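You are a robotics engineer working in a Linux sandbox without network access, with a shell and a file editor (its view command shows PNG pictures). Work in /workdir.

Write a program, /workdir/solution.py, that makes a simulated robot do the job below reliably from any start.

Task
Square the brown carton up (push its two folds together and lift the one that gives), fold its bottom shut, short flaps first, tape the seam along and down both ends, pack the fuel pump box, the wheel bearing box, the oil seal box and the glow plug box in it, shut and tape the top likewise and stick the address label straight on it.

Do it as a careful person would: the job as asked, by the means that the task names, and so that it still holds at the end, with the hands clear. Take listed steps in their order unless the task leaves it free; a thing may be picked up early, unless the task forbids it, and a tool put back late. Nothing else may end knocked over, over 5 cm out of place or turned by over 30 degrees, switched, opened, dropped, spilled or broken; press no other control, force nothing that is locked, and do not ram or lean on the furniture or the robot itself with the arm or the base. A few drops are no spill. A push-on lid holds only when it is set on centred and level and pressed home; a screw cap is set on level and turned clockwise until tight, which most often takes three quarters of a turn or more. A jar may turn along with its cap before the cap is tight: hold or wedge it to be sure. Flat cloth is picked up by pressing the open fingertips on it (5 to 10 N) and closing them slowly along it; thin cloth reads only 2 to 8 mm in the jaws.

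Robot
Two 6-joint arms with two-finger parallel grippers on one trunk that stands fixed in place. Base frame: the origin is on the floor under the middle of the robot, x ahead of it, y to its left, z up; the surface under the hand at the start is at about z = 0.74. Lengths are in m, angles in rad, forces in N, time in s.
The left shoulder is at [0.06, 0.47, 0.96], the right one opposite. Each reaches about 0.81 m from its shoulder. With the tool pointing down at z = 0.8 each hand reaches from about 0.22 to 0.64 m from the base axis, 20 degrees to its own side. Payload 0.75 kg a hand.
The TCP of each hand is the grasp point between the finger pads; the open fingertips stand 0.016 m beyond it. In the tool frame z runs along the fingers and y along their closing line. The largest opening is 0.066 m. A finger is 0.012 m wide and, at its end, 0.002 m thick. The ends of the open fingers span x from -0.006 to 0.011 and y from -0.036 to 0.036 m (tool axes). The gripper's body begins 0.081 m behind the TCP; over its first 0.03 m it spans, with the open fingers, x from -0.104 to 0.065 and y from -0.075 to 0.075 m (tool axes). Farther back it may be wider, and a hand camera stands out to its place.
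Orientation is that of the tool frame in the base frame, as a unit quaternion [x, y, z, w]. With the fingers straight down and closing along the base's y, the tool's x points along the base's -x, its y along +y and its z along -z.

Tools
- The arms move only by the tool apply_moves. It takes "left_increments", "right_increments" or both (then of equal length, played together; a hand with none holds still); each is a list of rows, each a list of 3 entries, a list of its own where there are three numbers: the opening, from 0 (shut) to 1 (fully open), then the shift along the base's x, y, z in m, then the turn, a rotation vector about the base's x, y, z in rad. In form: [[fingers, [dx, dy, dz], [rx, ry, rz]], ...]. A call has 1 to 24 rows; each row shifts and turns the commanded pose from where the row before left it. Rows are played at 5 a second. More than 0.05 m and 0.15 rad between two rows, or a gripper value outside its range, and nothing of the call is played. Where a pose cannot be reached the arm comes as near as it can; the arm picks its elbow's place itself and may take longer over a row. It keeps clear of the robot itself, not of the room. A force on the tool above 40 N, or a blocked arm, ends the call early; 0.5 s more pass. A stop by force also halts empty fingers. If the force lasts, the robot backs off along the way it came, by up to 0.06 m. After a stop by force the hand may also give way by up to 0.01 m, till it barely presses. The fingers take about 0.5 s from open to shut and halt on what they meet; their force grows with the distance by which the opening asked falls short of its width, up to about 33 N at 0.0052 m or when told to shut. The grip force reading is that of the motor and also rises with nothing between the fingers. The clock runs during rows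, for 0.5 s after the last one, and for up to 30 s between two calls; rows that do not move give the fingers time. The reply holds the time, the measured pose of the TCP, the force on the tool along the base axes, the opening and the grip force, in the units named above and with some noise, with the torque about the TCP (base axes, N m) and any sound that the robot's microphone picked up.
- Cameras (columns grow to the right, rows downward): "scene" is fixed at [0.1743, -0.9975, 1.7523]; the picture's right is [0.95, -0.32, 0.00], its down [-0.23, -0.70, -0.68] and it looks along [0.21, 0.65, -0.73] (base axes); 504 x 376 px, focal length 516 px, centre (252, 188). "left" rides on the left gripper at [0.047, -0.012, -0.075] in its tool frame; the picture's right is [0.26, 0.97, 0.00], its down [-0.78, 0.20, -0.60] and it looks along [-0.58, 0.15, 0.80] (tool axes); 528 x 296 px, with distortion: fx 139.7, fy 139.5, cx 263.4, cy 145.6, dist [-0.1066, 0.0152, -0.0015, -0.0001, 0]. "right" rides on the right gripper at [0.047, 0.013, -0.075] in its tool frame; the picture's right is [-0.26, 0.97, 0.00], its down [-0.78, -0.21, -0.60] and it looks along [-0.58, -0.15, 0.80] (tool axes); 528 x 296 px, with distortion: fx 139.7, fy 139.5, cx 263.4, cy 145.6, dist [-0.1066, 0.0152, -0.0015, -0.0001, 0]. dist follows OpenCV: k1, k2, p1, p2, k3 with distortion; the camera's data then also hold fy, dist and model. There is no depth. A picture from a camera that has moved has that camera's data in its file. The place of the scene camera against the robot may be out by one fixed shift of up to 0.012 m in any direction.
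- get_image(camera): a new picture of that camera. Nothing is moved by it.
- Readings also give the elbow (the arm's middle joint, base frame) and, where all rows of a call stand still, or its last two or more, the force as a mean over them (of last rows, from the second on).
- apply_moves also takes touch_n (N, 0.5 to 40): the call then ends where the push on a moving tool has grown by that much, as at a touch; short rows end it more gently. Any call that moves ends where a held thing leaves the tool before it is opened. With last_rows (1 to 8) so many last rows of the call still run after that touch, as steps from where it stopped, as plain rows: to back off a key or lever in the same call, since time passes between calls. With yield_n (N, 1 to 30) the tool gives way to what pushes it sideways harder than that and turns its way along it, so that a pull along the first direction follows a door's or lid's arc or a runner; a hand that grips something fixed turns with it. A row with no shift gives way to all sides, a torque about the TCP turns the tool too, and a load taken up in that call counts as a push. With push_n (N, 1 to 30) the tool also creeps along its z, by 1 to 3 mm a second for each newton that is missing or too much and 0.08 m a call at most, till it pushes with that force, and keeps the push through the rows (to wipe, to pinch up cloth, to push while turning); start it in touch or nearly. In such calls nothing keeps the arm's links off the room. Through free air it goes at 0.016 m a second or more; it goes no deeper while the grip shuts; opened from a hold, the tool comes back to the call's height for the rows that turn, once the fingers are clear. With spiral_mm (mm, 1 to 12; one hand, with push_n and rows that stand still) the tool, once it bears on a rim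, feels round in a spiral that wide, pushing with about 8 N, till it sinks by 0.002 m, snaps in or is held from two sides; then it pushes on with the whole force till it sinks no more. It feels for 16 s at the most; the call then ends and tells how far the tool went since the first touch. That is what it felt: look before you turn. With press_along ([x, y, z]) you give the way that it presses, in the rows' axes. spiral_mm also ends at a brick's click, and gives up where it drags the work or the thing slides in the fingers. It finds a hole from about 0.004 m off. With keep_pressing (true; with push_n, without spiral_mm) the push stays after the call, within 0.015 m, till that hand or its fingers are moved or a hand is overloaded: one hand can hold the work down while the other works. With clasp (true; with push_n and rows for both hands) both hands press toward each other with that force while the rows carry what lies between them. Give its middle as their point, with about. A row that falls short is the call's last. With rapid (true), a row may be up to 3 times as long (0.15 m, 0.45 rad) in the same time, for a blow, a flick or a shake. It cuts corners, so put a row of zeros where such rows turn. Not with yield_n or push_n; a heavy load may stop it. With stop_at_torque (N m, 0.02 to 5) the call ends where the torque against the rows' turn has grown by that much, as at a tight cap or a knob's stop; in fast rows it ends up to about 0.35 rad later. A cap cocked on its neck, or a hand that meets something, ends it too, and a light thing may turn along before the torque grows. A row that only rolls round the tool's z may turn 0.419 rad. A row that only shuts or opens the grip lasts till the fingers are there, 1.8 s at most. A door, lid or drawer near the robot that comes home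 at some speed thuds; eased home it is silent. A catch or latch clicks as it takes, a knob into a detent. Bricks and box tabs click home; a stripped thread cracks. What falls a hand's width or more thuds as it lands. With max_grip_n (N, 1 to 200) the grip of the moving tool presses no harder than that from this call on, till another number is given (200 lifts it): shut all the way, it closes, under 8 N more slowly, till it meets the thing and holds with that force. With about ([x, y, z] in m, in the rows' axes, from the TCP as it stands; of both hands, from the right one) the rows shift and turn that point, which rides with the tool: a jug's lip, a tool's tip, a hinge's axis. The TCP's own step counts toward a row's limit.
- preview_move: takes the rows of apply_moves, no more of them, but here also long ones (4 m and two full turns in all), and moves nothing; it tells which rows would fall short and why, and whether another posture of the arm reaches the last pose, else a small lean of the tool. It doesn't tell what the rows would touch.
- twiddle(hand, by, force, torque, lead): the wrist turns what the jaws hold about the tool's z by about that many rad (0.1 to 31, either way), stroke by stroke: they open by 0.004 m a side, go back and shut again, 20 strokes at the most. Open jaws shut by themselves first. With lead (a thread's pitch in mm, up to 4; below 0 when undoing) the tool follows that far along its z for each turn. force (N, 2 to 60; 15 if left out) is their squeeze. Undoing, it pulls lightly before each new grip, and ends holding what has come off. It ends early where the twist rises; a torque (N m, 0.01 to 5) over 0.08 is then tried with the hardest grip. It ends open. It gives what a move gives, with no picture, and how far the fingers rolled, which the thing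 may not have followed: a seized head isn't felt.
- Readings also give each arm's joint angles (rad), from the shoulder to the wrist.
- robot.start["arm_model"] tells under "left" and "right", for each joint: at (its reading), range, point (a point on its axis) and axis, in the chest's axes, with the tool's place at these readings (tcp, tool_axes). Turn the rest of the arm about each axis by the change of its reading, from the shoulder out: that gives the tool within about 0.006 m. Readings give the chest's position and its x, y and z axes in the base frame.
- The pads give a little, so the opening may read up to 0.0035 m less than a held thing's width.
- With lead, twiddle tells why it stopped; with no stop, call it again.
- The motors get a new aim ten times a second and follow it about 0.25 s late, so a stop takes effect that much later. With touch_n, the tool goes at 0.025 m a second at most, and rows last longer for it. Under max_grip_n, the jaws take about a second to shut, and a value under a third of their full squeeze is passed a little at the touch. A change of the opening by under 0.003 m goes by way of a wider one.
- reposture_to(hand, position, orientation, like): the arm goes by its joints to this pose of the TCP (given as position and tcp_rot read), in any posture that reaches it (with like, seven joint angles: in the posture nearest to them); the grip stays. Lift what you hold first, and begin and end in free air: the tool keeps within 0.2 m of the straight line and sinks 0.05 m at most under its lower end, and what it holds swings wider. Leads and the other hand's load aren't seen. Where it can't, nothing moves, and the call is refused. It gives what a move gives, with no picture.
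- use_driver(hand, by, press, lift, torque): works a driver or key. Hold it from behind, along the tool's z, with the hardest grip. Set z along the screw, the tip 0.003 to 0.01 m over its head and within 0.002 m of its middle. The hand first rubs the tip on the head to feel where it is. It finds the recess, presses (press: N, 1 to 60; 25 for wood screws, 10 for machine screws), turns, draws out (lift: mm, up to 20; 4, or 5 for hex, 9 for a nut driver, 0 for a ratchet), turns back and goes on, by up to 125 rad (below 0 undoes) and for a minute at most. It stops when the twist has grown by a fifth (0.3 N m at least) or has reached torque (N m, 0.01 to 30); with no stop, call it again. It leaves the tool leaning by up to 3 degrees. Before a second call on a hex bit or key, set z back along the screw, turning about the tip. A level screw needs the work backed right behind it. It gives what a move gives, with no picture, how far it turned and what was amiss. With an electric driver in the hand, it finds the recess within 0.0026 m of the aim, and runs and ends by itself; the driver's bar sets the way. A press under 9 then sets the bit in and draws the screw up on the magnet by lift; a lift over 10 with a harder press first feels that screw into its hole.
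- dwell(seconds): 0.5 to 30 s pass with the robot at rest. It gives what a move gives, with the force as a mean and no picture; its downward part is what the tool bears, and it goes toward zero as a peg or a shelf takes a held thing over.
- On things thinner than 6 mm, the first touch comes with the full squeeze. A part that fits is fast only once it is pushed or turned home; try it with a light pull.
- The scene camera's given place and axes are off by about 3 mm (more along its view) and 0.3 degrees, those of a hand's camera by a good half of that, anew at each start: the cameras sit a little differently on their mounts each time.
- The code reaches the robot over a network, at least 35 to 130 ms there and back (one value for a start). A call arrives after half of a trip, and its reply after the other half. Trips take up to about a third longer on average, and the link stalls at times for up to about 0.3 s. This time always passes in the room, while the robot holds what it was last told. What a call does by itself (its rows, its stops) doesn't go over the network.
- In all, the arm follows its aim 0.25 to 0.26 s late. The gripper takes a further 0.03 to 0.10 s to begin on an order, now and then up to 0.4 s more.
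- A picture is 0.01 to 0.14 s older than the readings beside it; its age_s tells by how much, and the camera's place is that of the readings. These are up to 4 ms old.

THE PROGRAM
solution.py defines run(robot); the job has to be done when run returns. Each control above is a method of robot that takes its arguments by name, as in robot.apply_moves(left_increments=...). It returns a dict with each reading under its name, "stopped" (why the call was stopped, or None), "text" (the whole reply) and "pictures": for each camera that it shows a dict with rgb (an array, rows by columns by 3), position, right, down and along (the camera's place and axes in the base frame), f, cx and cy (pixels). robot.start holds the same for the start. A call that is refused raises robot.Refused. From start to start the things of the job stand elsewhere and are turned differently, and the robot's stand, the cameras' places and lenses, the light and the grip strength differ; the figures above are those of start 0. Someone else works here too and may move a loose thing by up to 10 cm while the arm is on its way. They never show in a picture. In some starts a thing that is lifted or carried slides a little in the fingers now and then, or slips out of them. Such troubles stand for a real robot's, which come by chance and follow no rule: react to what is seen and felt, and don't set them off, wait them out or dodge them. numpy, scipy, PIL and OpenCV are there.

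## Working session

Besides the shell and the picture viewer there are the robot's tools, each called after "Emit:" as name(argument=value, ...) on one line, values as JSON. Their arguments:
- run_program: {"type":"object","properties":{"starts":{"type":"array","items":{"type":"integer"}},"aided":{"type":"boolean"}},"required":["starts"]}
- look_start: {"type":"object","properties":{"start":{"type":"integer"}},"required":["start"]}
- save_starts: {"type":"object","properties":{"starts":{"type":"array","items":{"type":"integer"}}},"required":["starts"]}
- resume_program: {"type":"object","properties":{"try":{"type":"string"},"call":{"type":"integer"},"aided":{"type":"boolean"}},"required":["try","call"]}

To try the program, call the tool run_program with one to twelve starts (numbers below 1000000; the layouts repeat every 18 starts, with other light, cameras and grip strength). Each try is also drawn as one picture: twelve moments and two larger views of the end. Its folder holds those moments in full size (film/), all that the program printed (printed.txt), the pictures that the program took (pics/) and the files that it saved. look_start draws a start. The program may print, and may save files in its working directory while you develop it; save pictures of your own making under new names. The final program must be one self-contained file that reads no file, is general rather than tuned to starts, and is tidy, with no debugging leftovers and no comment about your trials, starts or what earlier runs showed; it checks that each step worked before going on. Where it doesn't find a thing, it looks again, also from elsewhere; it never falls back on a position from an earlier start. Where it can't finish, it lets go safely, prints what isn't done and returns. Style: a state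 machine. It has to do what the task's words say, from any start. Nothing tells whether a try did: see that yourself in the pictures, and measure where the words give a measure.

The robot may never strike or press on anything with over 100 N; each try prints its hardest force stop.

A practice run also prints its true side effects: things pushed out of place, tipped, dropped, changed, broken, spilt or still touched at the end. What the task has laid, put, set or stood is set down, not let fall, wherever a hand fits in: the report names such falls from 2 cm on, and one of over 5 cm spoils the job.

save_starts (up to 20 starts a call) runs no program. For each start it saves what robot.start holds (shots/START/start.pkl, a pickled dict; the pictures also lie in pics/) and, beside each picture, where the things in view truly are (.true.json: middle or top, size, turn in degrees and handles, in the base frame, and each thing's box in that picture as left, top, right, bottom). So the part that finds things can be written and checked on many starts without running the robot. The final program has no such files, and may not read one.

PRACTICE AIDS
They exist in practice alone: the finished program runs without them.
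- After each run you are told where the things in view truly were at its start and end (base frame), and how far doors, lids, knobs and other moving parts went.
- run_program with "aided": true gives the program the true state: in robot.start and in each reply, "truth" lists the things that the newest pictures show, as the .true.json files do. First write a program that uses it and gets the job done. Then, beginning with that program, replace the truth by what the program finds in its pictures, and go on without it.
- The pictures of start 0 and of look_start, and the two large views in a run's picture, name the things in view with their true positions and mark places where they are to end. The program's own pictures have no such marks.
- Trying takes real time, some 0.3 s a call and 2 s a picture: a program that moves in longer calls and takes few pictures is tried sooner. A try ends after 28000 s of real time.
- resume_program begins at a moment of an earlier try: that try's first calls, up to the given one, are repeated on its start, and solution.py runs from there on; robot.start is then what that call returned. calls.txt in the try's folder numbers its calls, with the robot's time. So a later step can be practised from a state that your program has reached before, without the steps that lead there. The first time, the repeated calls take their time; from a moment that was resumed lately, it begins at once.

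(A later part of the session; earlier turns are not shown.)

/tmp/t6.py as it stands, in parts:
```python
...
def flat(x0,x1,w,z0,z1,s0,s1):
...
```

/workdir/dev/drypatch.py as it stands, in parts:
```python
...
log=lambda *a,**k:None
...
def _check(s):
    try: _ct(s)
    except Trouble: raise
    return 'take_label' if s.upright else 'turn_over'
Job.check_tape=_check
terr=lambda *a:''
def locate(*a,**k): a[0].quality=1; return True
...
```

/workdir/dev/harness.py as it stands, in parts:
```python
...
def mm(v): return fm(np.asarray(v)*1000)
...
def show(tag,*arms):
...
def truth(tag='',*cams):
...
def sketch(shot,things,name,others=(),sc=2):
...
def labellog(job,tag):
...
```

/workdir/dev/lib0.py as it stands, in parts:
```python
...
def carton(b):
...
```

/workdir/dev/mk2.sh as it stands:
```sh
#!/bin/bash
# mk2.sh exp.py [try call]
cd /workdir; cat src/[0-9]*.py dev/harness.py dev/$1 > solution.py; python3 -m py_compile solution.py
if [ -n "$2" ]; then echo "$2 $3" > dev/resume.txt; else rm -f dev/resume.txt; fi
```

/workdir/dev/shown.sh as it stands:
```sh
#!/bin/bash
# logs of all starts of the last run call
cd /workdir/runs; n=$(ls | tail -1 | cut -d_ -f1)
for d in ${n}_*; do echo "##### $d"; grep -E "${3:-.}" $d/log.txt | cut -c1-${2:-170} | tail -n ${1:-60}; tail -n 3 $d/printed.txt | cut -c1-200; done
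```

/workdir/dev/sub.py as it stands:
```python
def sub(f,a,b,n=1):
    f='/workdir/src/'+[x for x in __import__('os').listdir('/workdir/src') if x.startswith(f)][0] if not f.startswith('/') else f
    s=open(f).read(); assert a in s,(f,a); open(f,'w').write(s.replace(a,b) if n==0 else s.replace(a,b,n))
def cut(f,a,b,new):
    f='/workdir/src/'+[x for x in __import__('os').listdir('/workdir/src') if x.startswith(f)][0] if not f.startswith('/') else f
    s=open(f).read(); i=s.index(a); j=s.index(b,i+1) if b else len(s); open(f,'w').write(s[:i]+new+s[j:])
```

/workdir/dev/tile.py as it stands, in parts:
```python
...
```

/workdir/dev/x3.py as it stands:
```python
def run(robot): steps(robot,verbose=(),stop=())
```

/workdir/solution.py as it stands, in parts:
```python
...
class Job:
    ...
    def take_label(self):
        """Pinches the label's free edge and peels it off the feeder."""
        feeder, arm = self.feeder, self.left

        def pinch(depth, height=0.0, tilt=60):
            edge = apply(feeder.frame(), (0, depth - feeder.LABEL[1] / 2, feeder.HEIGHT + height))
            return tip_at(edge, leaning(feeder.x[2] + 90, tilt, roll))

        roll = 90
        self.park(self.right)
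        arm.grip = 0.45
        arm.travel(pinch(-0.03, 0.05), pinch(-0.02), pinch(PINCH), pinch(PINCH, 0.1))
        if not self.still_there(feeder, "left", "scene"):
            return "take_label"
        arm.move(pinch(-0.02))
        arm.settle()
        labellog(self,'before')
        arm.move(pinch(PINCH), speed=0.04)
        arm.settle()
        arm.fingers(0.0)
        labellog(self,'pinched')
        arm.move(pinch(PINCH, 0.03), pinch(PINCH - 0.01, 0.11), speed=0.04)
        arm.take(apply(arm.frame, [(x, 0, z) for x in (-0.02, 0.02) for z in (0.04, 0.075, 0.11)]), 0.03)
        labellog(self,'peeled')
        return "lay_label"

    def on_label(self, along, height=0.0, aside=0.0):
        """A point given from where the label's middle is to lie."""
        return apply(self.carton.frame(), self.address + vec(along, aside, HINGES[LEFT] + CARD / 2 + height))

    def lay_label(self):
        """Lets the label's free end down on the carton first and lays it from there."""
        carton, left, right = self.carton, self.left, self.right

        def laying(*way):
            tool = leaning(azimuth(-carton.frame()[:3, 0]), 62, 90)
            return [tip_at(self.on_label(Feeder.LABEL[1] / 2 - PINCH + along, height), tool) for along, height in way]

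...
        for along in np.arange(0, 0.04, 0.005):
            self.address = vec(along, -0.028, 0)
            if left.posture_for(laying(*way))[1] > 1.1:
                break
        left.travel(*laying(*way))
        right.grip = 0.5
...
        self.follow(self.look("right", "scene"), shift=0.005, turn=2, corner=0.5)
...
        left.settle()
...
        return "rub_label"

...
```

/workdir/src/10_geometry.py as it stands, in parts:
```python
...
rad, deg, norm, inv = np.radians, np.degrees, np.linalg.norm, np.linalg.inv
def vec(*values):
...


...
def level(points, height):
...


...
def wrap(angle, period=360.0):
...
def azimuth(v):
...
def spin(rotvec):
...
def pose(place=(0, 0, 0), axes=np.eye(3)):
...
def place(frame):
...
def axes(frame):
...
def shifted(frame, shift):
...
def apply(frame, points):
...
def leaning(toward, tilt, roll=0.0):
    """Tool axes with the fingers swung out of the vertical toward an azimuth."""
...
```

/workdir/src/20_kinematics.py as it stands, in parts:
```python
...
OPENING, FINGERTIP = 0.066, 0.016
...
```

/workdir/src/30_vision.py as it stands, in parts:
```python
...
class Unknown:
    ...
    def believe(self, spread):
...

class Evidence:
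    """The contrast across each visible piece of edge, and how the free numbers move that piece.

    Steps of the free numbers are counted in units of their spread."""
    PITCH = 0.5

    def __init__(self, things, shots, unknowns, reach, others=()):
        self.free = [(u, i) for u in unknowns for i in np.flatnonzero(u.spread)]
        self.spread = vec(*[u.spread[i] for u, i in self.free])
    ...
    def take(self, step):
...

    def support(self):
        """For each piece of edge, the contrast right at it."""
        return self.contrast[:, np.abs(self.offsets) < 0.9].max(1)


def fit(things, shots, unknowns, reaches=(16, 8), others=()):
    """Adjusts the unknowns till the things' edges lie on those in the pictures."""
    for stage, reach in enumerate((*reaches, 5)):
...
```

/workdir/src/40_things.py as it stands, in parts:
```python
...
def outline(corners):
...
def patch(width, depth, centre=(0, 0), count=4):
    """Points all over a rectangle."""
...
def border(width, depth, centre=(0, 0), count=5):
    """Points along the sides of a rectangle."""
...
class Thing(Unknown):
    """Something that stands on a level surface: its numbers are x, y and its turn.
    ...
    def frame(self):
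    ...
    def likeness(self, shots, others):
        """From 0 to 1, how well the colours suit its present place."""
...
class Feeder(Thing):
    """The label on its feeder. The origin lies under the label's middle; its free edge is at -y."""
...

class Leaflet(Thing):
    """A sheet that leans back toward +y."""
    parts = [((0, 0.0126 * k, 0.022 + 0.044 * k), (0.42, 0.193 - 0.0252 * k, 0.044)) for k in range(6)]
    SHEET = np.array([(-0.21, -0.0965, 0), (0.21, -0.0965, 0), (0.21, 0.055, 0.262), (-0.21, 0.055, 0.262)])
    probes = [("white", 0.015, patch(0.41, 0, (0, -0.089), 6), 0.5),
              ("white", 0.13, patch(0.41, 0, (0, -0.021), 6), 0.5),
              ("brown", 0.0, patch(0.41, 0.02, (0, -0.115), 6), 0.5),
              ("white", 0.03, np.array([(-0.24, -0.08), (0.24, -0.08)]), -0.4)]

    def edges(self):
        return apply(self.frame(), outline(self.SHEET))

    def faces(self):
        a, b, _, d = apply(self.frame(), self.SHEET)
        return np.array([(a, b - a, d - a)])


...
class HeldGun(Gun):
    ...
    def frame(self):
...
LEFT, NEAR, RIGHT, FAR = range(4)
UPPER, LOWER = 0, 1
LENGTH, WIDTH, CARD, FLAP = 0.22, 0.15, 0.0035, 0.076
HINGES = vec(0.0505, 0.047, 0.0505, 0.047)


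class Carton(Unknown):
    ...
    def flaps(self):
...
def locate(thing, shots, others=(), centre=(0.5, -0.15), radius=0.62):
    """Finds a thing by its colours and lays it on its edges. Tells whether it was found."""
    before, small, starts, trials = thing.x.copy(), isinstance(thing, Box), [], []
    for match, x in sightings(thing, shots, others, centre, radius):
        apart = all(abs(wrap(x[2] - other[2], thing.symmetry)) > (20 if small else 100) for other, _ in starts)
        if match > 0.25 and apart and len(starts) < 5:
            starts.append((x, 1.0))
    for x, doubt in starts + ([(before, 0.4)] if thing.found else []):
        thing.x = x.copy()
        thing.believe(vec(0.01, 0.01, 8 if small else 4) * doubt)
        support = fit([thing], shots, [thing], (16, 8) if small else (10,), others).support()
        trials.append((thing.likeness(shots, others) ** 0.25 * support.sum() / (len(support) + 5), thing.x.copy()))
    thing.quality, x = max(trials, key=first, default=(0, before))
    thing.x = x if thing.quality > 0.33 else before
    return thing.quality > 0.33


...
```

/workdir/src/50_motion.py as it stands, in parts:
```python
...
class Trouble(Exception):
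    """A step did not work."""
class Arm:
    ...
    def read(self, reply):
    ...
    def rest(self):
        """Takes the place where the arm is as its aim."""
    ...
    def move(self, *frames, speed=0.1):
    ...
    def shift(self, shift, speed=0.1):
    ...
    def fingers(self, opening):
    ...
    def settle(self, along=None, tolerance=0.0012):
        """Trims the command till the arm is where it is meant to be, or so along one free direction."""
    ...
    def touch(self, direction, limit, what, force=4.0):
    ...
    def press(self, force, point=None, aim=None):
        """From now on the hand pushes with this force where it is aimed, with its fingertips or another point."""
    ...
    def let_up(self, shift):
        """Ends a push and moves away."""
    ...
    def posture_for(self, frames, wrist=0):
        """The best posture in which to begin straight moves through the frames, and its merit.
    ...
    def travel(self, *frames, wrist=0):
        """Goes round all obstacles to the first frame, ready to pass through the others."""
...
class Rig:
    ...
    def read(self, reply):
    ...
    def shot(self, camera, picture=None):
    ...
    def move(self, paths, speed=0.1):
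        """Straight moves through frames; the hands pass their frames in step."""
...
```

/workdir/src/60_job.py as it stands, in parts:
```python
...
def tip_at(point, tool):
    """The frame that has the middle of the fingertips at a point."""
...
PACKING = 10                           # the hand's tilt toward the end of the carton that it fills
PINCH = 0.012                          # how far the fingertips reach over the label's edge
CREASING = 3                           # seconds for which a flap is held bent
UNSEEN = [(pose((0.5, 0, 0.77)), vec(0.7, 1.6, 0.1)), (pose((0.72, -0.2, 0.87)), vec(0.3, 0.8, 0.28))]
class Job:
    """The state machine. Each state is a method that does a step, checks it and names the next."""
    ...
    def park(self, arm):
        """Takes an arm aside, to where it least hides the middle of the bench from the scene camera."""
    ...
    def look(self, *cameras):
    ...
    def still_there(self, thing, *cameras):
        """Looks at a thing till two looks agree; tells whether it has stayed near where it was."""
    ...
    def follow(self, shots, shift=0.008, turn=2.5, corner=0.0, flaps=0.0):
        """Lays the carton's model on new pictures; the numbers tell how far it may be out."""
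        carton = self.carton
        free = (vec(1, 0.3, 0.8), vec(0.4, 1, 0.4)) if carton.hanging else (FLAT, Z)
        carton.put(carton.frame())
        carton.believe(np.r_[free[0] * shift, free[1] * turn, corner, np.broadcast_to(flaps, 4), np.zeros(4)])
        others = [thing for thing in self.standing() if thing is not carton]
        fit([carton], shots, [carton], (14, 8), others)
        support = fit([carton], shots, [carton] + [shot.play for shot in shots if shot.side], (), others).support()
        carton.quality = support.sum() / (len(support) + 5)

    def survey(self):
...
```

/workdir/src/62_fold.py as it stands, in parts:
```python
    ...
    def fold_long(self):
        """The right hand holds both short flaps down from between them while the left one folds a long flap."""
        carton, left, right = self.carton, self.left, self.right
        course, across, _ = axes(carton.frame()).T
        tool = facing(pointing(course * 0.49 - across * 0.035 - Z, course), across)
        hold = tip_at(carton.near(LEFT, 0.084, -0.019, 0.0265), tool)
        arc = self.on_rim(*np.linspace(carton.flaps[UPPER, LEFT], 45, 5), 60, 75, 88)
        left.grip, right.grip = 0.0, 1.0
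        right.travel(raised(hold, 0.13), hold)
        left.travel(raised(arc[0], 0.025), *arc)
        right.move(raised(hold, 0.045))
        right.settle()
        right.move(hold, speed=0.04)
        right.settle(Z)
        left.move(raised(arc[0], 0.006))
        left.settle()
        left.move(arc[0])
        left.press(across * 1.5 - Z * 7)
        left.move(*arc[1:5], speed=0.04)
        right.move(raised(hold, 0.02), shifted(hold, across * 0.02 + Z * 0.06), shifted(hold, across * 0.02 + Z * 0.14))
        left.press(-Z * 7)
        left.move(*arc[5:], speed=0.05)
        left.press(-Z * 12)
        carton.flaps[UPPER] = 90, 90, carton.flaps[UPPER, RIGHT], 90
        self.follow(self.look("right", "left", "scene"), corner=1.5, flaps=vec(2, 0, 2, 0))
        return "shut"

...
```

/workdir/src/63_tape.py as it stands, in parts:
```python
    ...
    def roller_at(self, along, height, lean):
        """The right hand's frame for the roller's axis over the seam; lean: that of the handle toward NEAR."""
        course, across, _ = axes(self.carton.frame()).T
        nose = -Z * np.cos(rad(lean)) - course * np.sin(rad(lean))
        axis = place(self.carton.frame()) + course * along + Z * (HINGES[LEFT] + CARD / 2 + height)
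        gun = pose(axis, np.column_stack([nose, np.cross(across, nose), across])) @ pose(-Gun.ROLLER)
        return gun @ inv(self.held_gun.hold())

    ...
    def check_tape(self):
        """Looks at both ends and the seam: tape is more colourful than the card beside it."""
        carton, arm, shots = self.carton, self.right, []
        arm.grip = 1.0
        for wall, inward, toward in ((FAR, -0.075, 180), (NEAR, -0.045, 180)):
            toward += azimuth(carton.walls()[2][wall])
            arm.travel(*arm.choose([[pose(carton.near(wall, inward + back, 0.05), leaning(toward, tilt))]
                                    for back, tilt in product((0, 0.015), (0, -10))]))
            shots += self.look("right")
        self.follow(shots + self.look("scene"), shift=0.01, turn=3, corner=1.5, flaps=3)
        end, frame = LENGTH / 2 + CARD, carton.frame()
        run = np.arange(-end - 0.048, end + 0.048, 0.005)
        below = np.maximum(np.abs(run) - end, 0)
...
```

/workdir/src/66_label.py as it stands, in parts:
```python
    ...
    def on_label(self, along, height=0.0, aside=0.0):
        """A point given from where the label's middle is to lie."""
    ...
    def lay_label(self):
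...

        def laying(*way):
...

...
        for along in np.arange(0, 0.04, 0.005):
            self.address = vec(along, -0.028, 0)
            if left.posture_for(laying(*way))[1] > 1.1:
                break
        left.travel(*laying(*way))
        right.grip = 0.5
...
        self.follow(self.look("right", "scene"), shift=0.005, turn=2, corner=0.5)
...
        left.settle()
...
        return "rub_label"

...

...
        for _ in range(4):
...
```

View /workdir/v/a.png

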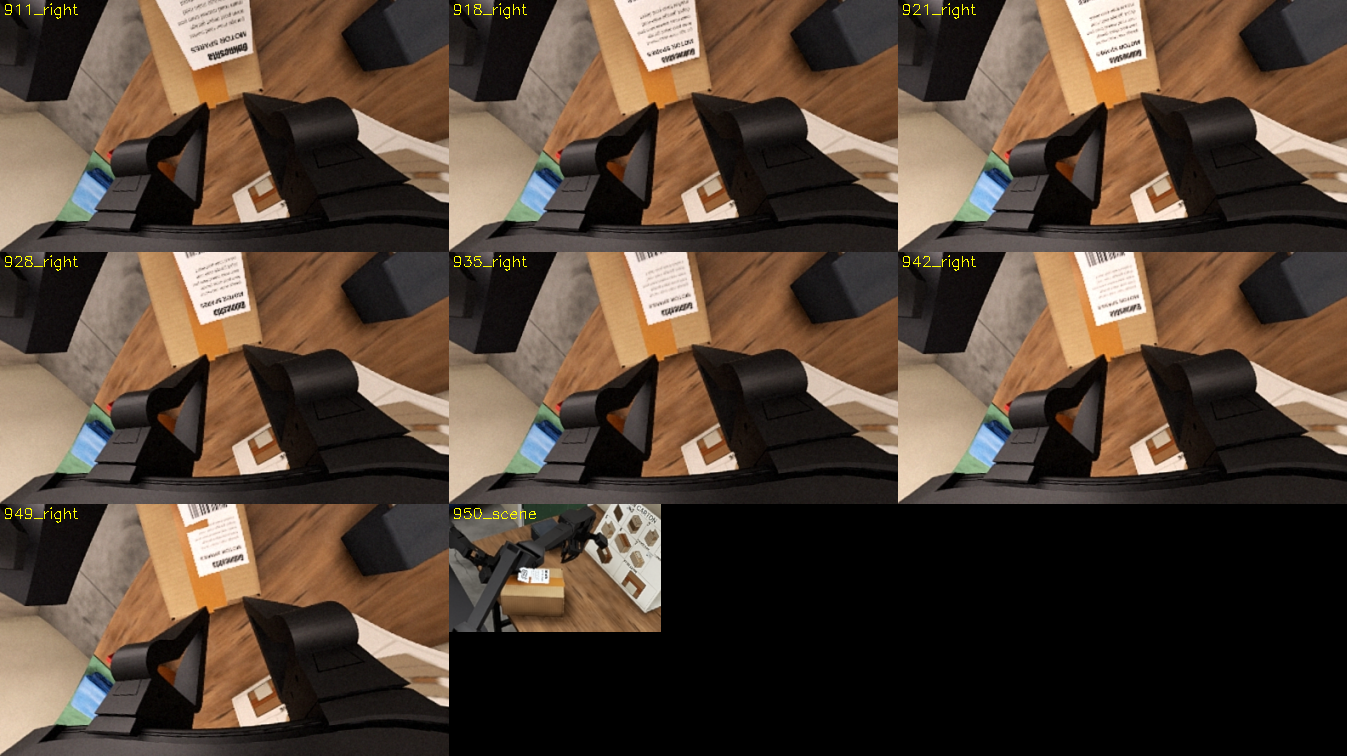

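```bash
cd /workdir; python3 - <<'E'
exec(open('/workdir/dev/sub.py').read())
cut('66','        def finger(along','        way = (','')
cut('66','        way = (',None,'''        way = (-0.022, 0.09), (-0.022, 0.075), (-0.016, 0.055), (-0.008, 0.04), (-0.003, 0.025), (0, 0.008)
        for along in np.arange(0, 0.04, 0.005):
            self.address = vec(along, -0.028, 0)
            if left.posture_for(laying(*way))[1] > 1.1:
                break
        left.travel(*laying(*way))
        right.grip = 0.5
        right.travel(self.rubbing(-0.11, 0.08), self.rubbing(-0.02))
        self.follow(self.look("right", "scene"), shift=0.005, turn=2, corner=0.5)
        left.move(laying(*way)[1], speed=0.04)
        left.settle()
        left.move(*laying(*way)[2:], speed=0.04)
        labellog(self,'laid')
        return "rub_label"

    def rubbing(self, *where):
        return tip_at(self.on_label(*where), leaning(azimuth(self.carton.frame()[:3, 0]), 20, 180))

    def rub_label(self):
        """The right hand pins the label while the left one lets go; then it rubs it down all over."""
        left, right, course = self.left, self.right, self.carton.frame()[:3, 0]
        right.grip = 0.6
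        right.move(self.rubbing(-0.015, 0.015))
        right.touch(-Z, 0.025, "the label")
        right.press(-Z * 12)
        labellog(self,'pinned')
        left.grip, left.cargo = 0.25, left.cargo[:0]
        left.shift(Z * 0.007)
        left.fingers(0.25)
        labellog(self,'open')
        for _ in range(4):
            left.shift(course * 0.012, speed=0.03)
            labellog(self,'back')
        left.shift(Z * 0.03)
        labellog(self,'up')
        return "rub2"

''')
E
dev/mk2.sh x3.py 080_start4 833
```

```text
(no output)
```

Emit:
resume_program(try="080_start4", call=833, aided=true)

```text
start 4: the program ran to its end; ended at 1178 s after 40 calls; force stops 0; side effects: sp label is still touched; picture: runs/082_start4/film.png
truly, at the start (base frame, m): brown carton middle [0.475, -0.177, 0.742], turned -90.0 degrees; fuel pump box middle [0.499, 0.108, 0.76], turned -65.0 degrees; brown carton inside top [0.43, -0.177, 0.818], turned -90.0 degrees; wheel bearing box middle [0.361, -0.005, 0.752], turned 19.0 degrees; oil seal box middle [0.504, -0.023, 0.756], turned 6.0 degrees; glow plug box middle [0.37, 0.138, 0.754], turned -94.0 degrees; address label middle [0.61, 0.083, 0.815], turned -90.0 degrees; brown carton left bottom flap middle [0.39, -0.142, 0.748], turned to 0.0 degrees (shut 90.0, open 0.0); brown carton front bottom flap middle [0.386, -0.177, 0.742], turned to 0.0 degrees (shut 90.0, open 0.0); brown carton back bottom flap middle [0.386, -0.327, 0.751], turned to 0.0 degrees (shut 90.0, open 0.0); brown carton left wall middle [0.475, -0.142, 0.748], turned to 2.0 degrees (shut 90.0, open 0.0); brown carton back wall middle [0.475, -0.327, 0.751], turned to 178.0 degrees (shut 90.0, open 0.0);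 brown carton left top flap middle [0.56, -0.142, 0.748], turned to 0.0 degrees (shut 90.0, open 0.0); brown carton front top flap middle [0.564, -0.177, 0.742], turned to 0.0 degrees (shut 90.0, open 0.0); brown carton back top flap middle [0.564, -0.327, 0.751], turned to 0.0 degrees (shut 90.0, open 0.0)
truly, at the end (base frame, m): brown carton middle [0.45, -0.145, 0.792], turned -31.0 degrees; address label middle [0.426, -0.193, 0.847], turned -121.0 degrees; brown carton front top flap middle [0.43, -0.178, 0.843], turned to 90.1 degrees (shut 90.0, open 0.0); brown carton right top flap middle [0.476, -0.252, 0.839], turned to 89.7 degrees (shut 90.0, open 0.0); brown carton back top flap middle [0.396, -0.248, 0.843], turned to 90.0 degrees (shut 90.0, open 0.0); brown carton left top flap middle [0.351, -0.174, 0.839], turned to 89.7 degrees (shut 90.0, open 0.0); brown carton left wall middle [0.317, -0.156, 0.792], turned to 87.4 degrees (shut 90.0, open 0.0); brown carton right wall middle [0.509, -0.27, 0.792], turned to 87.4 degrees (shut 90.0, open 0.0); brown carton front bottom flap middle [0.43, -0.178, 0.742], turned to 90.0 degrees (shut 90.0, open 0.0); brown carton back wall middle [0.377, -0.28, 0.792], turned to 92.6 degrees (shut 90.0, open 0.0); label feeder middle [0.636, 0.083, 0.777], turned -90.0 degrees; leaflet middle [0.849, -0.252, 0.873], turned -90.0 degrees; red tape gun middle [0.523, -0.594, 0.769], turned 10.0 degrees
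truly, parts that move: brown carton left bottom flap turns from 90 (shut) to 0 (open) degrees: 0 at the start, 0 to 0 on the way, 0 at the end; brown carton front bottom flap turns from 90 (shut) to 0 (open) degrees: 0 at the start, 0 to 90 on the way, 90 at the end; brown carton back bottom flap turns from 90 (shut) to 0 (open) degrees: 0 at the start, 0 to 0 on the way, 0 at the end; brown carton left wall turns from 90 (shut) to 0 (open) degrees: 2 at the start, 2 to 87.4 on the way, 87.4 at the end; brown carton back wall turns from 90 (shut) to 0 (open) degrees: 178 at the start, 92.6 to 178 on the way, 92.6 at the end; brown carton left top flap turns from 90 (shut) to 0 (open) degrees: 0 at the start, 0 to 89.7 on the way, 89.7 at the end; brown carton front top flap turns from 90 (shut) to 0 (open) degrees: 0 at the start, 0 to 90.1 on the way, 90.1 at the end; brown carton back top flap turns from 90 (shut) to 0 (open) degrees: 0 at the start, 0 to 90.1 on the way, 90 at the end
```

```bash
cd /workdir; dev/shown.sh 70 200; r=$(ls runs | tail -1); python3 dev/tile.py a 4 2.2 $(for f in $(ls runs/$r/pics/*scene.png | tail -8); do echo $f@180,140,330,230; done)
```

```text
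##### 082_start4
  follow #837 o(414,-213,792) az149 w(-0.00,0.00,1.00) th93 U(90,90,90,90) L(90,0,0,0) | q0.42 e(-1,-2,0) r(0,0,0) th-0 U(-12,0,-5,-8)
   LABEL laid #845 in tool(-1,19,58) in carton(-4,-26,65) yaw-120.0 tilt8 size(76,114,0) w0.0 F(-0,0,1)
=== rub_label at call 845 t=1161 cpu=0
   LABEL pinned #854 in tool(-1,19,57) in carton(-2,-26,63) yaw-121.0 tilt5 size(76,114,0) w0.0 F(1,-2,0)
   LABEL open #858 in tool(-3,15,59) in carton(-2,-26,61) yaw-121.0 tilt5 size(76,114,0) w16.0 F(-1,1,-2)
   LABEL back #861 in tool(-4,10,72) in carton(-0,-26,55) yaw-121.0 tilt5 size(76,114,0) w16.0 F(1,-5,-1)
   LABEL back #864 in tool(-4,15,84) in carton(-0,-26,55) yaw-121.0 tilt5 size(76,114,0) w16.0 F(0,-5,-2)
   LABEL back #867 in tool(-4,20,94) in carton(-0,-26,55) yaw-121.0 tilt5 size(76,114,0) w16.0 F(2,-5,-2)
   LABEL back #870 in tool(-4,26,105) in carton(-0,-26,55) yaw-121.0 tilt5 size(76,114,0) w16.0 F(1,-5,-2)
   LABEL up #873 in tool(-4,-0,119) in carton(-0,-26,55) yaw-121.0 tilt5 size(76,114,0) w16.0 F(0,-1,-1)
=== rub2 at call 873 t=1178 cpu=1
sounds {'rip', 'snap'}
```

View /workdir/v/a.png

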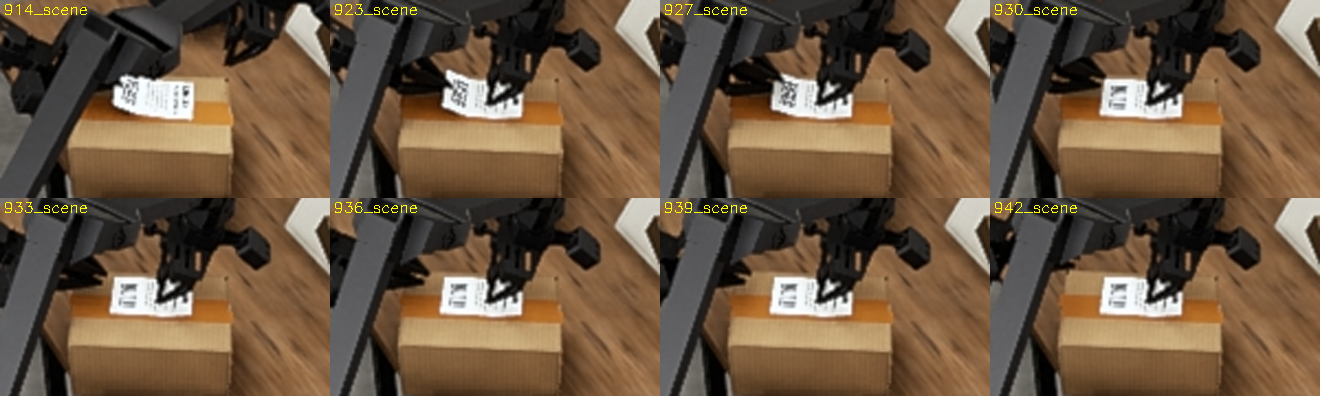

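```bash
cd /workdir; python3 - <<'E'
exec(open('/workdir/dev/sub.py').read())
cut('66','    def rub_label',None,'''    def rub_label(self):
        """The right hand rubs the label down toward the left one, which then lets go."""
        left, right, course = self.left, self.right, self.carton.frame()[:3, 0]
        right.grip = 0.75
        right.move(self.rubbing(-0.046, 0.015))
        right.settle()
        right.touch(-Z, 0.025, "the label")
        right.press(-Z * 8, aim=self.rubbing(-0.046))
        labellog(self,'pinned')
        right.move(self.rubbing(0.01), speed=0.04)
        labellog(self,'rubbed')
        left.grip, left.cargo = 0.25, left.cargo[:0]
        left.shift(Z * 0.005)
        left.fingers(0.25)
        left.move(shifted(left.aim, course * 0.03), shifted(left.aim, course * 0.06 + Z * 0.03), speed=0.04)
        labellog(self,'free')
        self.park(left)
        for right.grip, along in ((0.9, 0.056), (0.5, -0.056), (0.1, 0.056)):
            right.move(self.rubbing(along), speed=0.04)
            labellog(self,'rub'); show('rub',right); truth('rub')
        right.let_up(Z * 0.1)
        labellog(self,'done')
        return "check_label"

''')
E
dev/mk2.sh x3.py 082_start4 845
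```

```text
(no output)
```

Emit:
resume_program(try="082_start4", call=845, aided=true)

```text
start 4: the program ran to its end; ended at 1197 s after 38 calls; force stops 0; side effects: none; picture: runs/083_start4/film.png
truly, at the start (base frame, m): brown carton middle [0.475, -0.177, 0.742], turned -90.0 degrees; fuel pump box middle [0.499, 0.108, 0.76], turned -65.0 degrees; brown carton inside top [0.43, -0.177, 0.818], turned -90.0 degrees; wheel bearing box middle [0.361, -0.005, 0.752], turned 19.0 degrees; oil seal box middle [0.504, -0.023, 0.756], turned 6.0 degrees; glow plug box middle [0.37, 0.138, 0.754], turned -94.0 degrees; address label middle [0.61, 0.083, 0.815], turned -90.0 degrees; brown carton left bottom flap middle [0.39, -0.142, 0.748], turned to 0.0 degrees (shut 90.0, open 0.0); brown carton front bottom flap middle [0.386, -0.177, 0.742], turned to 0.0 degrees (shut 90.0, open 0.0); brown carton back bottom flap middle [0.386, -0.327, 0.751], turned to 0.0 degrees (shut 90.0, open 0.0); brown carton left wall middle [0.475, -0.142, 0.748], turned to 2.0 degrees (shut 90.0, open 0.0); brown carton back wall middle [0.475, -0.327, 0.751], turned to 178.0 degrees (shut 90.0, open 0.0); brown carton left top flap middle [0.56, -0.142, 0.748], turned to 0.0 degrees (shut 90.0, open 0.0); brown carton front top flap middle [0.564, -0.177, 0.742], turned to 0.0 degrees (shut 90.0, open 0.0); brown carton back top flap middle [0.564, -0.327, 0.751], turned to 0.0 degrees (shut 90.0, open 0.0)
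truly, at the end (base frame, m): brown carton middle [0.413, -0.106, 0.792], turned -30.0 degrees; brown carton inside top [0.375, -0.173, 0.748], turned -30.0 degrees; address label middle [0.39, -0.154, 0.845], turned -120.0 degrees; brown carton front top flap middle [0.394, -0.139, 0.843], turned to 90.0 degrees (shut 90.0, open 0.0); brown carton back top flap middle [0.361, -0.209, 0.843], turned to 90.0 degrees (shut 90.0, open 0.0); brown carton left top flap middle [0.315, -0.136, 0.839], turned to 89.7 degrees (shut 90.0, open 0.0); brown carton right top flap middle [0.44, -0.213, 0.839], turned to 89.7 degrees (shut 90.0, open 0.0); brown carton back wall middle [0.342, -0.242, 0.792], turned to 92.6 degrees (shut 90.0, open 0.0); brown carton left wall middle [0.281, -0.118, 0.792], turned to 87.4 degrees (shut 90.0, open 0.0); brown carton front bottom flap middle [0.394, -0.139, 0.742], turned to 90.0 degrees (shut 90.0, open 0.0); label feeder middle [0.636, 0.083, 0.777], turned -90.0 degrees
truly, parts that move: brown carton left bottom flap turns from 90 (shut) to 0 (open) degrees: 0 at the start, 0 to 0 on the way, 0 at the end; brown carton front bottom flap turns from 90 (shut) to 0 (open) degrees: 0 at the start, 0 to 90 on the way, 90 at the end; brown carton back bottom flap turns from 90 (shut) to 0 (open) degrees: 0 at the start, 0 to 0 on the way, 0 at the end; brown carton left wall turns from 90 (shut) to 0 (open) degrees: 2 at the start, 2 to 87.4 on the way, 87.4 at the end; brown carton back wall turns from 90 (shut) to 0 (open) degrees: 178 at the start, 92.6 to 178 on the way, 92.6 at the end; brown carton left top flap turns from 90 (shut) to 0 (open) degrees: 0 at the start, 0 to 89.7 on the way, 89.7 at the end; brown carton front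 top flap turns from 90 (shut) to 0 (open) degrees: 0 at the start, 0 to 90 on the way, 90 at the end; brown carton back top flap turns from 90 (shut) to 0 (open) degrees: 0 at the start, 0 to 90.1 on the way, 90 at the end
```

```bash
cd /workdir; dev/shown.sh 70 200; r=$(ls runs | tail -1); python3 dev/tile.py a 2 1.3 $(ls runs/$r/pics/*right.png | tail -1) $(ls runs/$r/pics/*scene.png | tail -1)@100,90,450,300
```

```text
##### 083_start4
   LABEL pinned #858 in tool(-1,20,57) in carton(-2,-26,64) yaw-121.0 tilt6 size(76,114,0) w0.0 F(2,-1,0)
   LABEL rubbed #861 in tool(-1,21,57) in carton(-1,-25,62) yaw-121.0 tilt0 size(76,114,0) w0.0 F(-1,1,0)
   LABEL free #866 in tool(-7,1,127) in carton(2,-25,53) yaw-121.0 tilt0 size(76,114,0) w16.0 F(2,-4,-1)
   LABEL rub #870 in tool(-233,-351,227) in carton(45,-25,53) yaw-121.0 tilt0 size(76,114,0) w16.0 F(3,-2,1)
rub #870 r (393,-175,862) e(10,-9,3) r(0,-1,-1) F(8,-1,8) w59.6 lee0.70
   TRUTH rub #871 o(374,-191,792) az-31 w(0.00,-0.00,-1.00) th87 U(90,0,0,0) L(90,90,90,90)
   LABEL rub #874 in tool(-308,-327,239) in carton(-30,-44,53) yaw-121.0 tilt0 size(76,114,0) w16.0 F(1,-1,1)
rub #874 r (466,-205,862) e(-14,18,3) r(1,1,2) F(-9,1,12) w32.6 lee0.51
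   TRUTH rub #875 o(448,-213,792) az-31 w(0.00,0.00,-1.00) th87 U(90,0,0,0) L(90,90,90,90)
   LABEL rub #878 in tool(-230,-334,225) in carton(49,-41,53) yaw-120.0 tilt0 size(76,114,0) w16.0 F(2,-2,0)
rub #878 r (395,-174,863) e(11,-8,3) r(0,-1,-1) F(6,-1,7) w7.0 lee0.70
   TRUTH rub #879 o(378,-175,792) az-30 w(-0.00,-0.00,-1.00) th87 U(90,0,0,0) L(90,90,90,90)
   LABEL done #883 in tool(-229,-335,224) in carton(51,-41,53) yaw-120.0 tilt0 size(76,114,0) w16.0 F(1,-1,-0)
=== check_label at call 883 t=1197 cpu=1
sounds {'snap', 'rip'}
```

View /workdir/v/a.png

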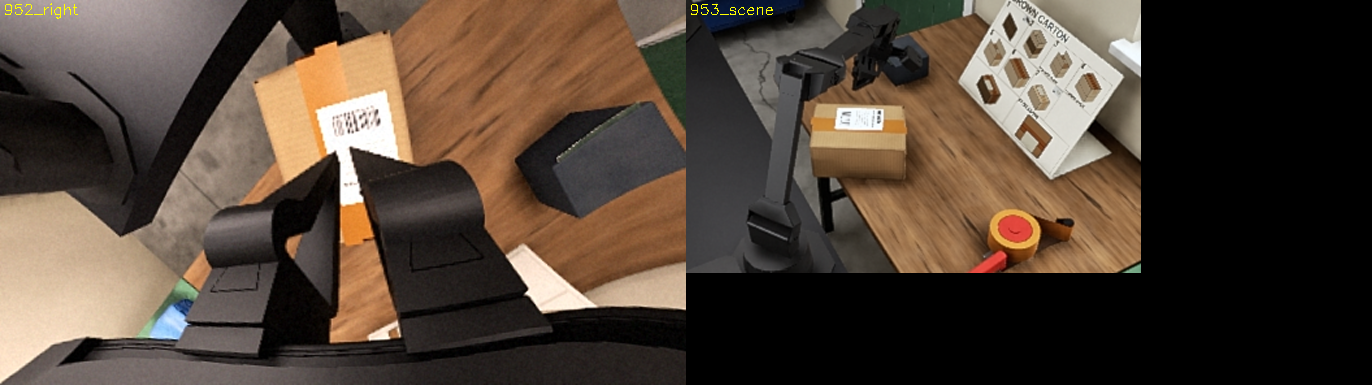

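```bash
cd /workdir; python3 - <<'E'
exec(open('/workdir/dev/sub.py').read())
sub('40','class Leaflet(Thing):','''class Label(Thing):
    """The label where it lies flat."""
    symmetry, parts = 180, [((0, 0, 0), (*Feeder.LABEL, 0.001))]
    probes = [("white", 0.0, patch(*Feeder.LABEL), 1.3), ("white", 0.0, border(0.096, 0.134), -1.0)]
    CORNERS = level(np.array([(1, 1), (1, -1), (-1, -1), (-1, 1)]) * Feeder.LABEL / 2, 0)

    def edges(self):
        return apply(self.frame(), outline(self.CORNERS))


class HeldLabel(Label):
    """The label in the jaws. Its numbers: a shift across and along the fingers, a turn between them, its droop."""
    PINCH = 0.012                                    # how far the fingertips reach over its edge

    def __init__(self, arm):
        super().__init__("address label")
        self.arm, self.x = arm, vec(0, 0, 0, 10)

    def slip(self):
        """The frame that the tool would have if the label lay as it was meant to, in the tool's axes."""
        return pose((self.x[0], 0, self.x[1] + FINGERTIP), spin(Y * rad(self.x[2]))) @ pose(Z * -FINGERTIP)

    def frame(self):
        return (self.arm.frame @ self.slip() @ pose(Z * FINGERTIP, spin(X * rad(90 + self.x[3])))
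                @ pose(Y * (Feeder.LABEL[1] / 2 - self.PINCH)))


class Leaflet(Thing):''')
sub('60','''PINCH = 0.012                          # how far the fingertips reach over the label's edge
''','')
sub('30','''class Evidence:''','''class Evidence:''')
sub('30','''    def support(self):
        """For each piece of edge, the contrast right at it."""
        return self.contrast[:, np.abs(self.offsets) < 0.9].max(1)
''','''    def support(self):
        """For each piece of edge, the contrast right at it."""
        return self.contrast[:, np.abs(self.offsets) < 0.9].max(1)

    def quality(self):
        return self.support().sum() / (len(self.edge) + 5)
''')
sub('40','''        support = fit([thing], shots, [thing], (16, 8) if small else (10,), others).support()
        trials.append((thing.likeness(shots, others) ** 0.25 * support.sum() / (len(support) + 5), thing.x.copy()))
''','''        quality = fit([thing], shots, [thing], (16, 8) if small else (10,), others).quality()
        trials.append((quality * thing.likeness(shots, others) ** 0.25, thing.x.copy()))
''')
sub('60','''        support = fit([carton], shots, [carton] + [shot.play for shot in shots if shot.side], (), others).support()
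        carton.quality = support.sum() / (len(support) + 5)
''','''        carton.quality = fit([carton], shots, [carton] + [shot.play for shot in shots if shot.side], (), others).quality()
''')
E
cat > src/66_label.py <<'E'
    # -------- labelling

    def take_label(self):
        """Pinches the label's free edge and peels it off the feeder."""
        feeder, arm, depth = self.feeder, self.left, HeldLabel.PINCH

        def pinch(inward, height=0.0):
            edge = apply(feeder.frame(), (0, inward - feeder.LABEL[1] / 2, feeder.HEIGHT + height))
            return tip_at(edge, leaning(feeder.x[2] + 90, 60, 90))

        self.park(self.right)
        arm.grip = 0.45
        arm.travel(pinch(-0.03, 0.05), pinch(-0.02), pinch(depth), pinch(depth, 0.1))
        if not self.still_there(feeder, "left", "scene"):
            return "take_label"
        arm.move(pinch(-0.02))
        arm.settle()
        arm.move(pinch(depth), speed=0.04)
        arm.settle()
        arm.fingers(0.0)
        arm.move(pinch(depth, 0.03), pinch(depth - 0.01, 0.11), speed=0.04)
        arm.take(apply(HeldLabel(arm).frame(), level(patch(0.06, 0.11, count=3), 0)), 0.025)
        labellog(self,'peeled')
        return "lay_label"

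    def on_label(self, along, height):
        """A point given from where the label's middle is to lie."""
        return apply(self.carton.frame(), self.address + vec(along, 0, TOP + height))

    def over_label(self, along, height):
        return tip_at(self.on_label(along, height), leaning(azimuth(self.carton.frame()[:3, 0]), 20, 180))

    def lay_label(self):
        """Lets the label's free end down on the carton first and lays it from there."""
        carton, left, right, label = self.carton, self.left, self.right, HeldLabel(self.left)

        def laying():
            tool, end = leaning(azimuth(-carton.frame()[:3, 0]), 62, 90), Feeder.LABEL[1] / 2 - label.PINCH
            way = (-0.022, 0.095), (-0.022, 0.078), (-0.016, 0.055), (-0.008, 0.04), (-0.003, 0.025), (0, 0.008)
            return [tip_at(self.on_label(end + along, height), tool) @ inv(label.slip()) for along, height in way]

        for along in np.arange(0, 0.04, 0.005):
            self.address = vec(along, -0.026, 0)
            if left.posture_for(laying())[1] > 1.14:
                break
        left.travel(*laying())
        right.grip = 0.75
        right.travel(self.over_label(-0.09, 0.11), self.over_label(-0.05, 0))
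        shots = self.look("right", "scene")
        self.follow(shots, shift=0.005, turn=2, corner=0.5)
        label.believe(vec(0.004, 0.004, 5, 3))
        label.quality = fit([label], shots, [label], (20, 8), [carton]).quality()
        log('   held label',label.x,label.quality,label.likeness(shots,[])); [sketch(x,[label],f'label{i}.png') for i,x in enumerate(shots)]
        if label.quality < 0.33 or label.likeness(shots, []) < 0.4:
            raise Trouble("the label is not in the left hand")
        left.move(laying()[1], speed=0.04)
        left.settle()
        left.move(*laying()[2:], speed=0.04)
        labellog(self,'laid')
        return "press_label"

    def press_label(self):
        """The right hand pats the label down toward the left one, pins it while that lets go, and pats the rest."""
        left, right, course = self.left, self.right, self.carton.frame()[:3, 0]

        def pat(spots):
            right.move(*[self.over_label(along, height) for along in spots
                         for height in (0.009, -0.011, -0.011, 0.009, 0.009)], speed=0.07)

        right.move(self.over_label(-0.05, 0.015))
        right.settle()
        pat(np.arange(-0.05, 0.005, 0.0125))
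        right.press(-Z * 12, aim=self.over_label(0, 0))
        left.grip, left.cargo = 0.25, left.cargo[:0]
        left.shift(Z * 0.005)
        left.fingers(0.25)
        left.move(shifted(left.aim, course * 0.03), shifted(left.aim, course * 0.06 + Z * 0.03), speed=0.04)
        labellog(self,'free')
        self.park(left)
        right.let_up(Z * 0.012)
        pat(np.arange(0.0125, 0.055, 0.0125))
        right.grip = 0.2
        pat(np.arange(0.05, -0.055, -0.0125))
        right.grip = 1.0
        right.shift(Z * 0.1)
        labellog(self,'done')
        return "check_label"

    def check_label(self):
        carton, label, shots = self.carton, Label("address label"), self.look("right", "scene")
        self.follow(shots, corner=0.5)
        label.floor = place(carton.frame())[2] + TOP
        found = locate(label, shots, [], place(carton.frame()), 0.12)
        log('   label',label.quality,terr(label),mm(apply(inv(carton.frame()),place(label.frame()))),wrap(label.x[2] - azimuth(carton.frame()[:3, 0]), 90))
        if not found or abs(wrap(label.x[2] - azimuth(carton.frame()[:3, 0]), 90)) > 6:
            raise Trouble("the label does not lie straight on the carton")
        self.park(self.right)
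        return "done"
E
python3 - <<'E'
exec(open('/workdir/dev/sub.py').read())
sub('40','HINGES = vec(0.0505, 0.047, 0.0505, 0.047)\n','HINGES = vec(0.0505, 0.047, 0.0505, 0.047)\nTOP = HINGES[LEFT] + CARD / 2                        # from the carton\'s middle to the outside of its shut flaps\n')
sub('63','HINGES[LEFT] + CARD / 2','TOP',0); sub('64','HINGES[LEFT] + CARD / 2','TOP',0)
sub('63','''        self.follow(shots + self.look("scene"), shift=0.01, turn=3, corner=1.5, flaps=3)
''','''        carton.flaps[UPPER] = 90
        self.follow(shots + self.look("scene"), shift=0.01, turn=3, corner=1.5)
''')
E
cat >> dev/drypatch.py <<'E'
class _Ev:
    def quality(s): return 1
fit=lambda *a,**k:_Ev(); Thing.likeness=lambda *a:1; sketch=lambda *a:0
Job.check_label=lambda s:'done'
E
dev/mk2.sh x3.py 080_start4 833
```

```text
(no output)
```

Emit:
resume_program(try="080_start4", call=833, aided=true)

```text
start 4: the program ran to its end; ended at 1216 s after 40 calls; force stops 0; side effects: none; picture: runs/084_start4/film.png
truly, at the start (base frame, m): brown carton middle [0.475, -0.177, 0.742], turned -90.0 degrees; fuel pump box middle [0.499, 0.108, 0.76], turned -65.0 degrees; brown carton inside top [0.43, -0.177, 0.818], turned -90.0 degrees; wheel bearing box middle [0.361, -0.005, 0.752], turned 19.0 degrees; oil seal box middle [0.504, -0.023, 0.756], turned 6.0 degrees; glow plug box middle [0.37, 0.138, 0.754], turned -94.0 degrees; address label middle [0.61, 0.083, 0.815], turned -90.0 degrees; brown carton left bottom flap middle [0.39, -0.142, 0.748], turned to 0.0 degrees (shut 90.0, open 0.0); brown carton front bottom flap middle [0.386, -0.177, 0.742], turned to 0.0 degrees (shut 90.0, open 0.0); brown carton back bottom flap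 middle [0.386, -0.327, 0.751], turned to 0.0 degrees (shut 90.0, open 0.0); brown carton left wall middle [0.475, -0.142, 0.748], turned to 2.0 degrees (shut 90.0, open 0.0); brown carton back wall middle [0.475, -0.327, 0.751], turned to 178.0 degrees (shut 90.0, open 0.0); brown carton left top flap middle [0.56, -0.142, 0.748], turned to 0.0 degrees (shut 90.0, open 0.0); brown carton front top flap middle [0.564, -0.177, 0.742], turned to 0.0 degrees (shut 90.0, open 0.0); brown carton back top flap middle [0.564, -0.327, 0.751], turned to 0.0 degrees (shut 90.0, open 0.0)
truly, at the end (base frame, m): brown carton middle [0.45, -0.144, 0.792], turned -31.0 degrees; address label middle [0.429, -0.194, 0.845], turned -122.0 degrees; brown carton right top flap middle [0.475, -0.251, 0.839], turned to 89.8 degrees (shut 90.0, open 0.0); brown carton back top flap middle [0.396, -0.247, 0.843], turned to 90.0 degrees (shut 90.0, open 0.0); brown carton front top flap middle [0.43, -0.177, 0.843], turned to 90.1 degrees (shut 90.0, open 0.0); brown carton back wall middle [0.376, -0.279, 0.792], turned to 92.6 degrees (shut 90.0, open 0.0); brown carton left top flap middle [0.351, -0.173, 0.839], turned to 89.8 degrees (shut 90.0, open 0.0); brown carton left wall middle [0.317, -0.155, 0.792], turned to 87.4 degrees (shut 90.0, open 0.0); brown carton front bottom flap middle [0.43, -0.177, 0.742], turned to 90.0 degrees (shut 90.0, open 0.0); red tape gun middle [0.523, -0.594, 0.769], turned 10.0 degrees; label feeder middle [0.636, 0.083, 0.777], turned -90.0 degrees
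truly, parts that move: brown carton left bottom flap turns from 90 (shut) to 0 (open) degrees: 0 at the start, 0 to 0 on the way, 0 at the end; brown carton front bottom flap turns from 90 (shut) to 0 (open) degrees: 0 at the start, 0 to 90 on the way, 90 at the end; brown carton back bottom flap turns from 90 (shut) to 0 (open) degrees: 0 at the start, 0 to 0 on the way, 0 at the end; brown carton left wall turns from 90 (shut) to 0 (open) degrees: 2 at the start, 2 to 87.4 on the way, 87.4 at the end; brown carton back wall turns from 90 (shut) to 0 (open) degrees: 178 at the start, 92.6 to 178 on the way, 92.6 at the end; brown carton left top flap turns from 90 (shut) to 0 (open) degrees: 0 at the start, 0 to 89.8 on the way, 89.8 at the end; brown carton front top flap turns from 90 (shut) to 0 (open) degrees: 0 at the start, 0 to 90.1 on the way, 90.1 at the end; brown carton back top flap turns from 90 (shut) to 0 (open) degrees: 0 at the start, 0 to 90.1 on the way, 90 at the end
```

```bash
cd /workdir; dev/shown.sh 70 200; r=$(ls runs | tail -1); python3 dev/tile.py a 2 0.65 runs/$r/label?.png
```

```text
##### 084_start4
  follow #838 o(414,-213,792) az149 w(-0.00,0.00,1.00) th93 U(90,90,90,90) L(90,0,0,0) | q0.45 e(-1,-3,0) r(0,0,0) th-0 U(-12,0,-5,-8)
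   held label [-2.53044628e-03 -3.45201500e-03  2.18062029e+00  7.25567059e+00] 0.6254211 0.8488017
   LABEL laid #846 in tool(-1,22,57) in carton(-5,-27,62) yaw-122.0 tilt1 size(76,114,0) w0.0 F(1,-1,4)
=== press_label at call 846 t=1162 cpu=1
   LABEL free #859 in tool(-1,22,125) in carton(-3,-27,55) yaw-122.0 tilt0 size(76,114,0) w16.0 F(0,-4,-2)
   LABEL done #870 in tool(-283,-349,235) in carton(-3,-27,53) yaw-122.0 tilt0 size(76,114,0) w16.0 F(0,-0,0)
=== check_label at call 870 t=1212 cpu=1
  follow #872 o(413,-212,792) az149 w(-0.00,-0.00,1.00) th93 U(90,90,90,90) L(90,0,0,0) | q0.46 e(-2,-2,0) r(-0,0,1) th-1 U(-12,0,-5,-8)
   label 0.6851417 (-2,-2,0) (-5,-24,52) -1.5230193074102942
=== done at call 873 t=1215 cpu=2
sounds {'snap', 'rip'}
```

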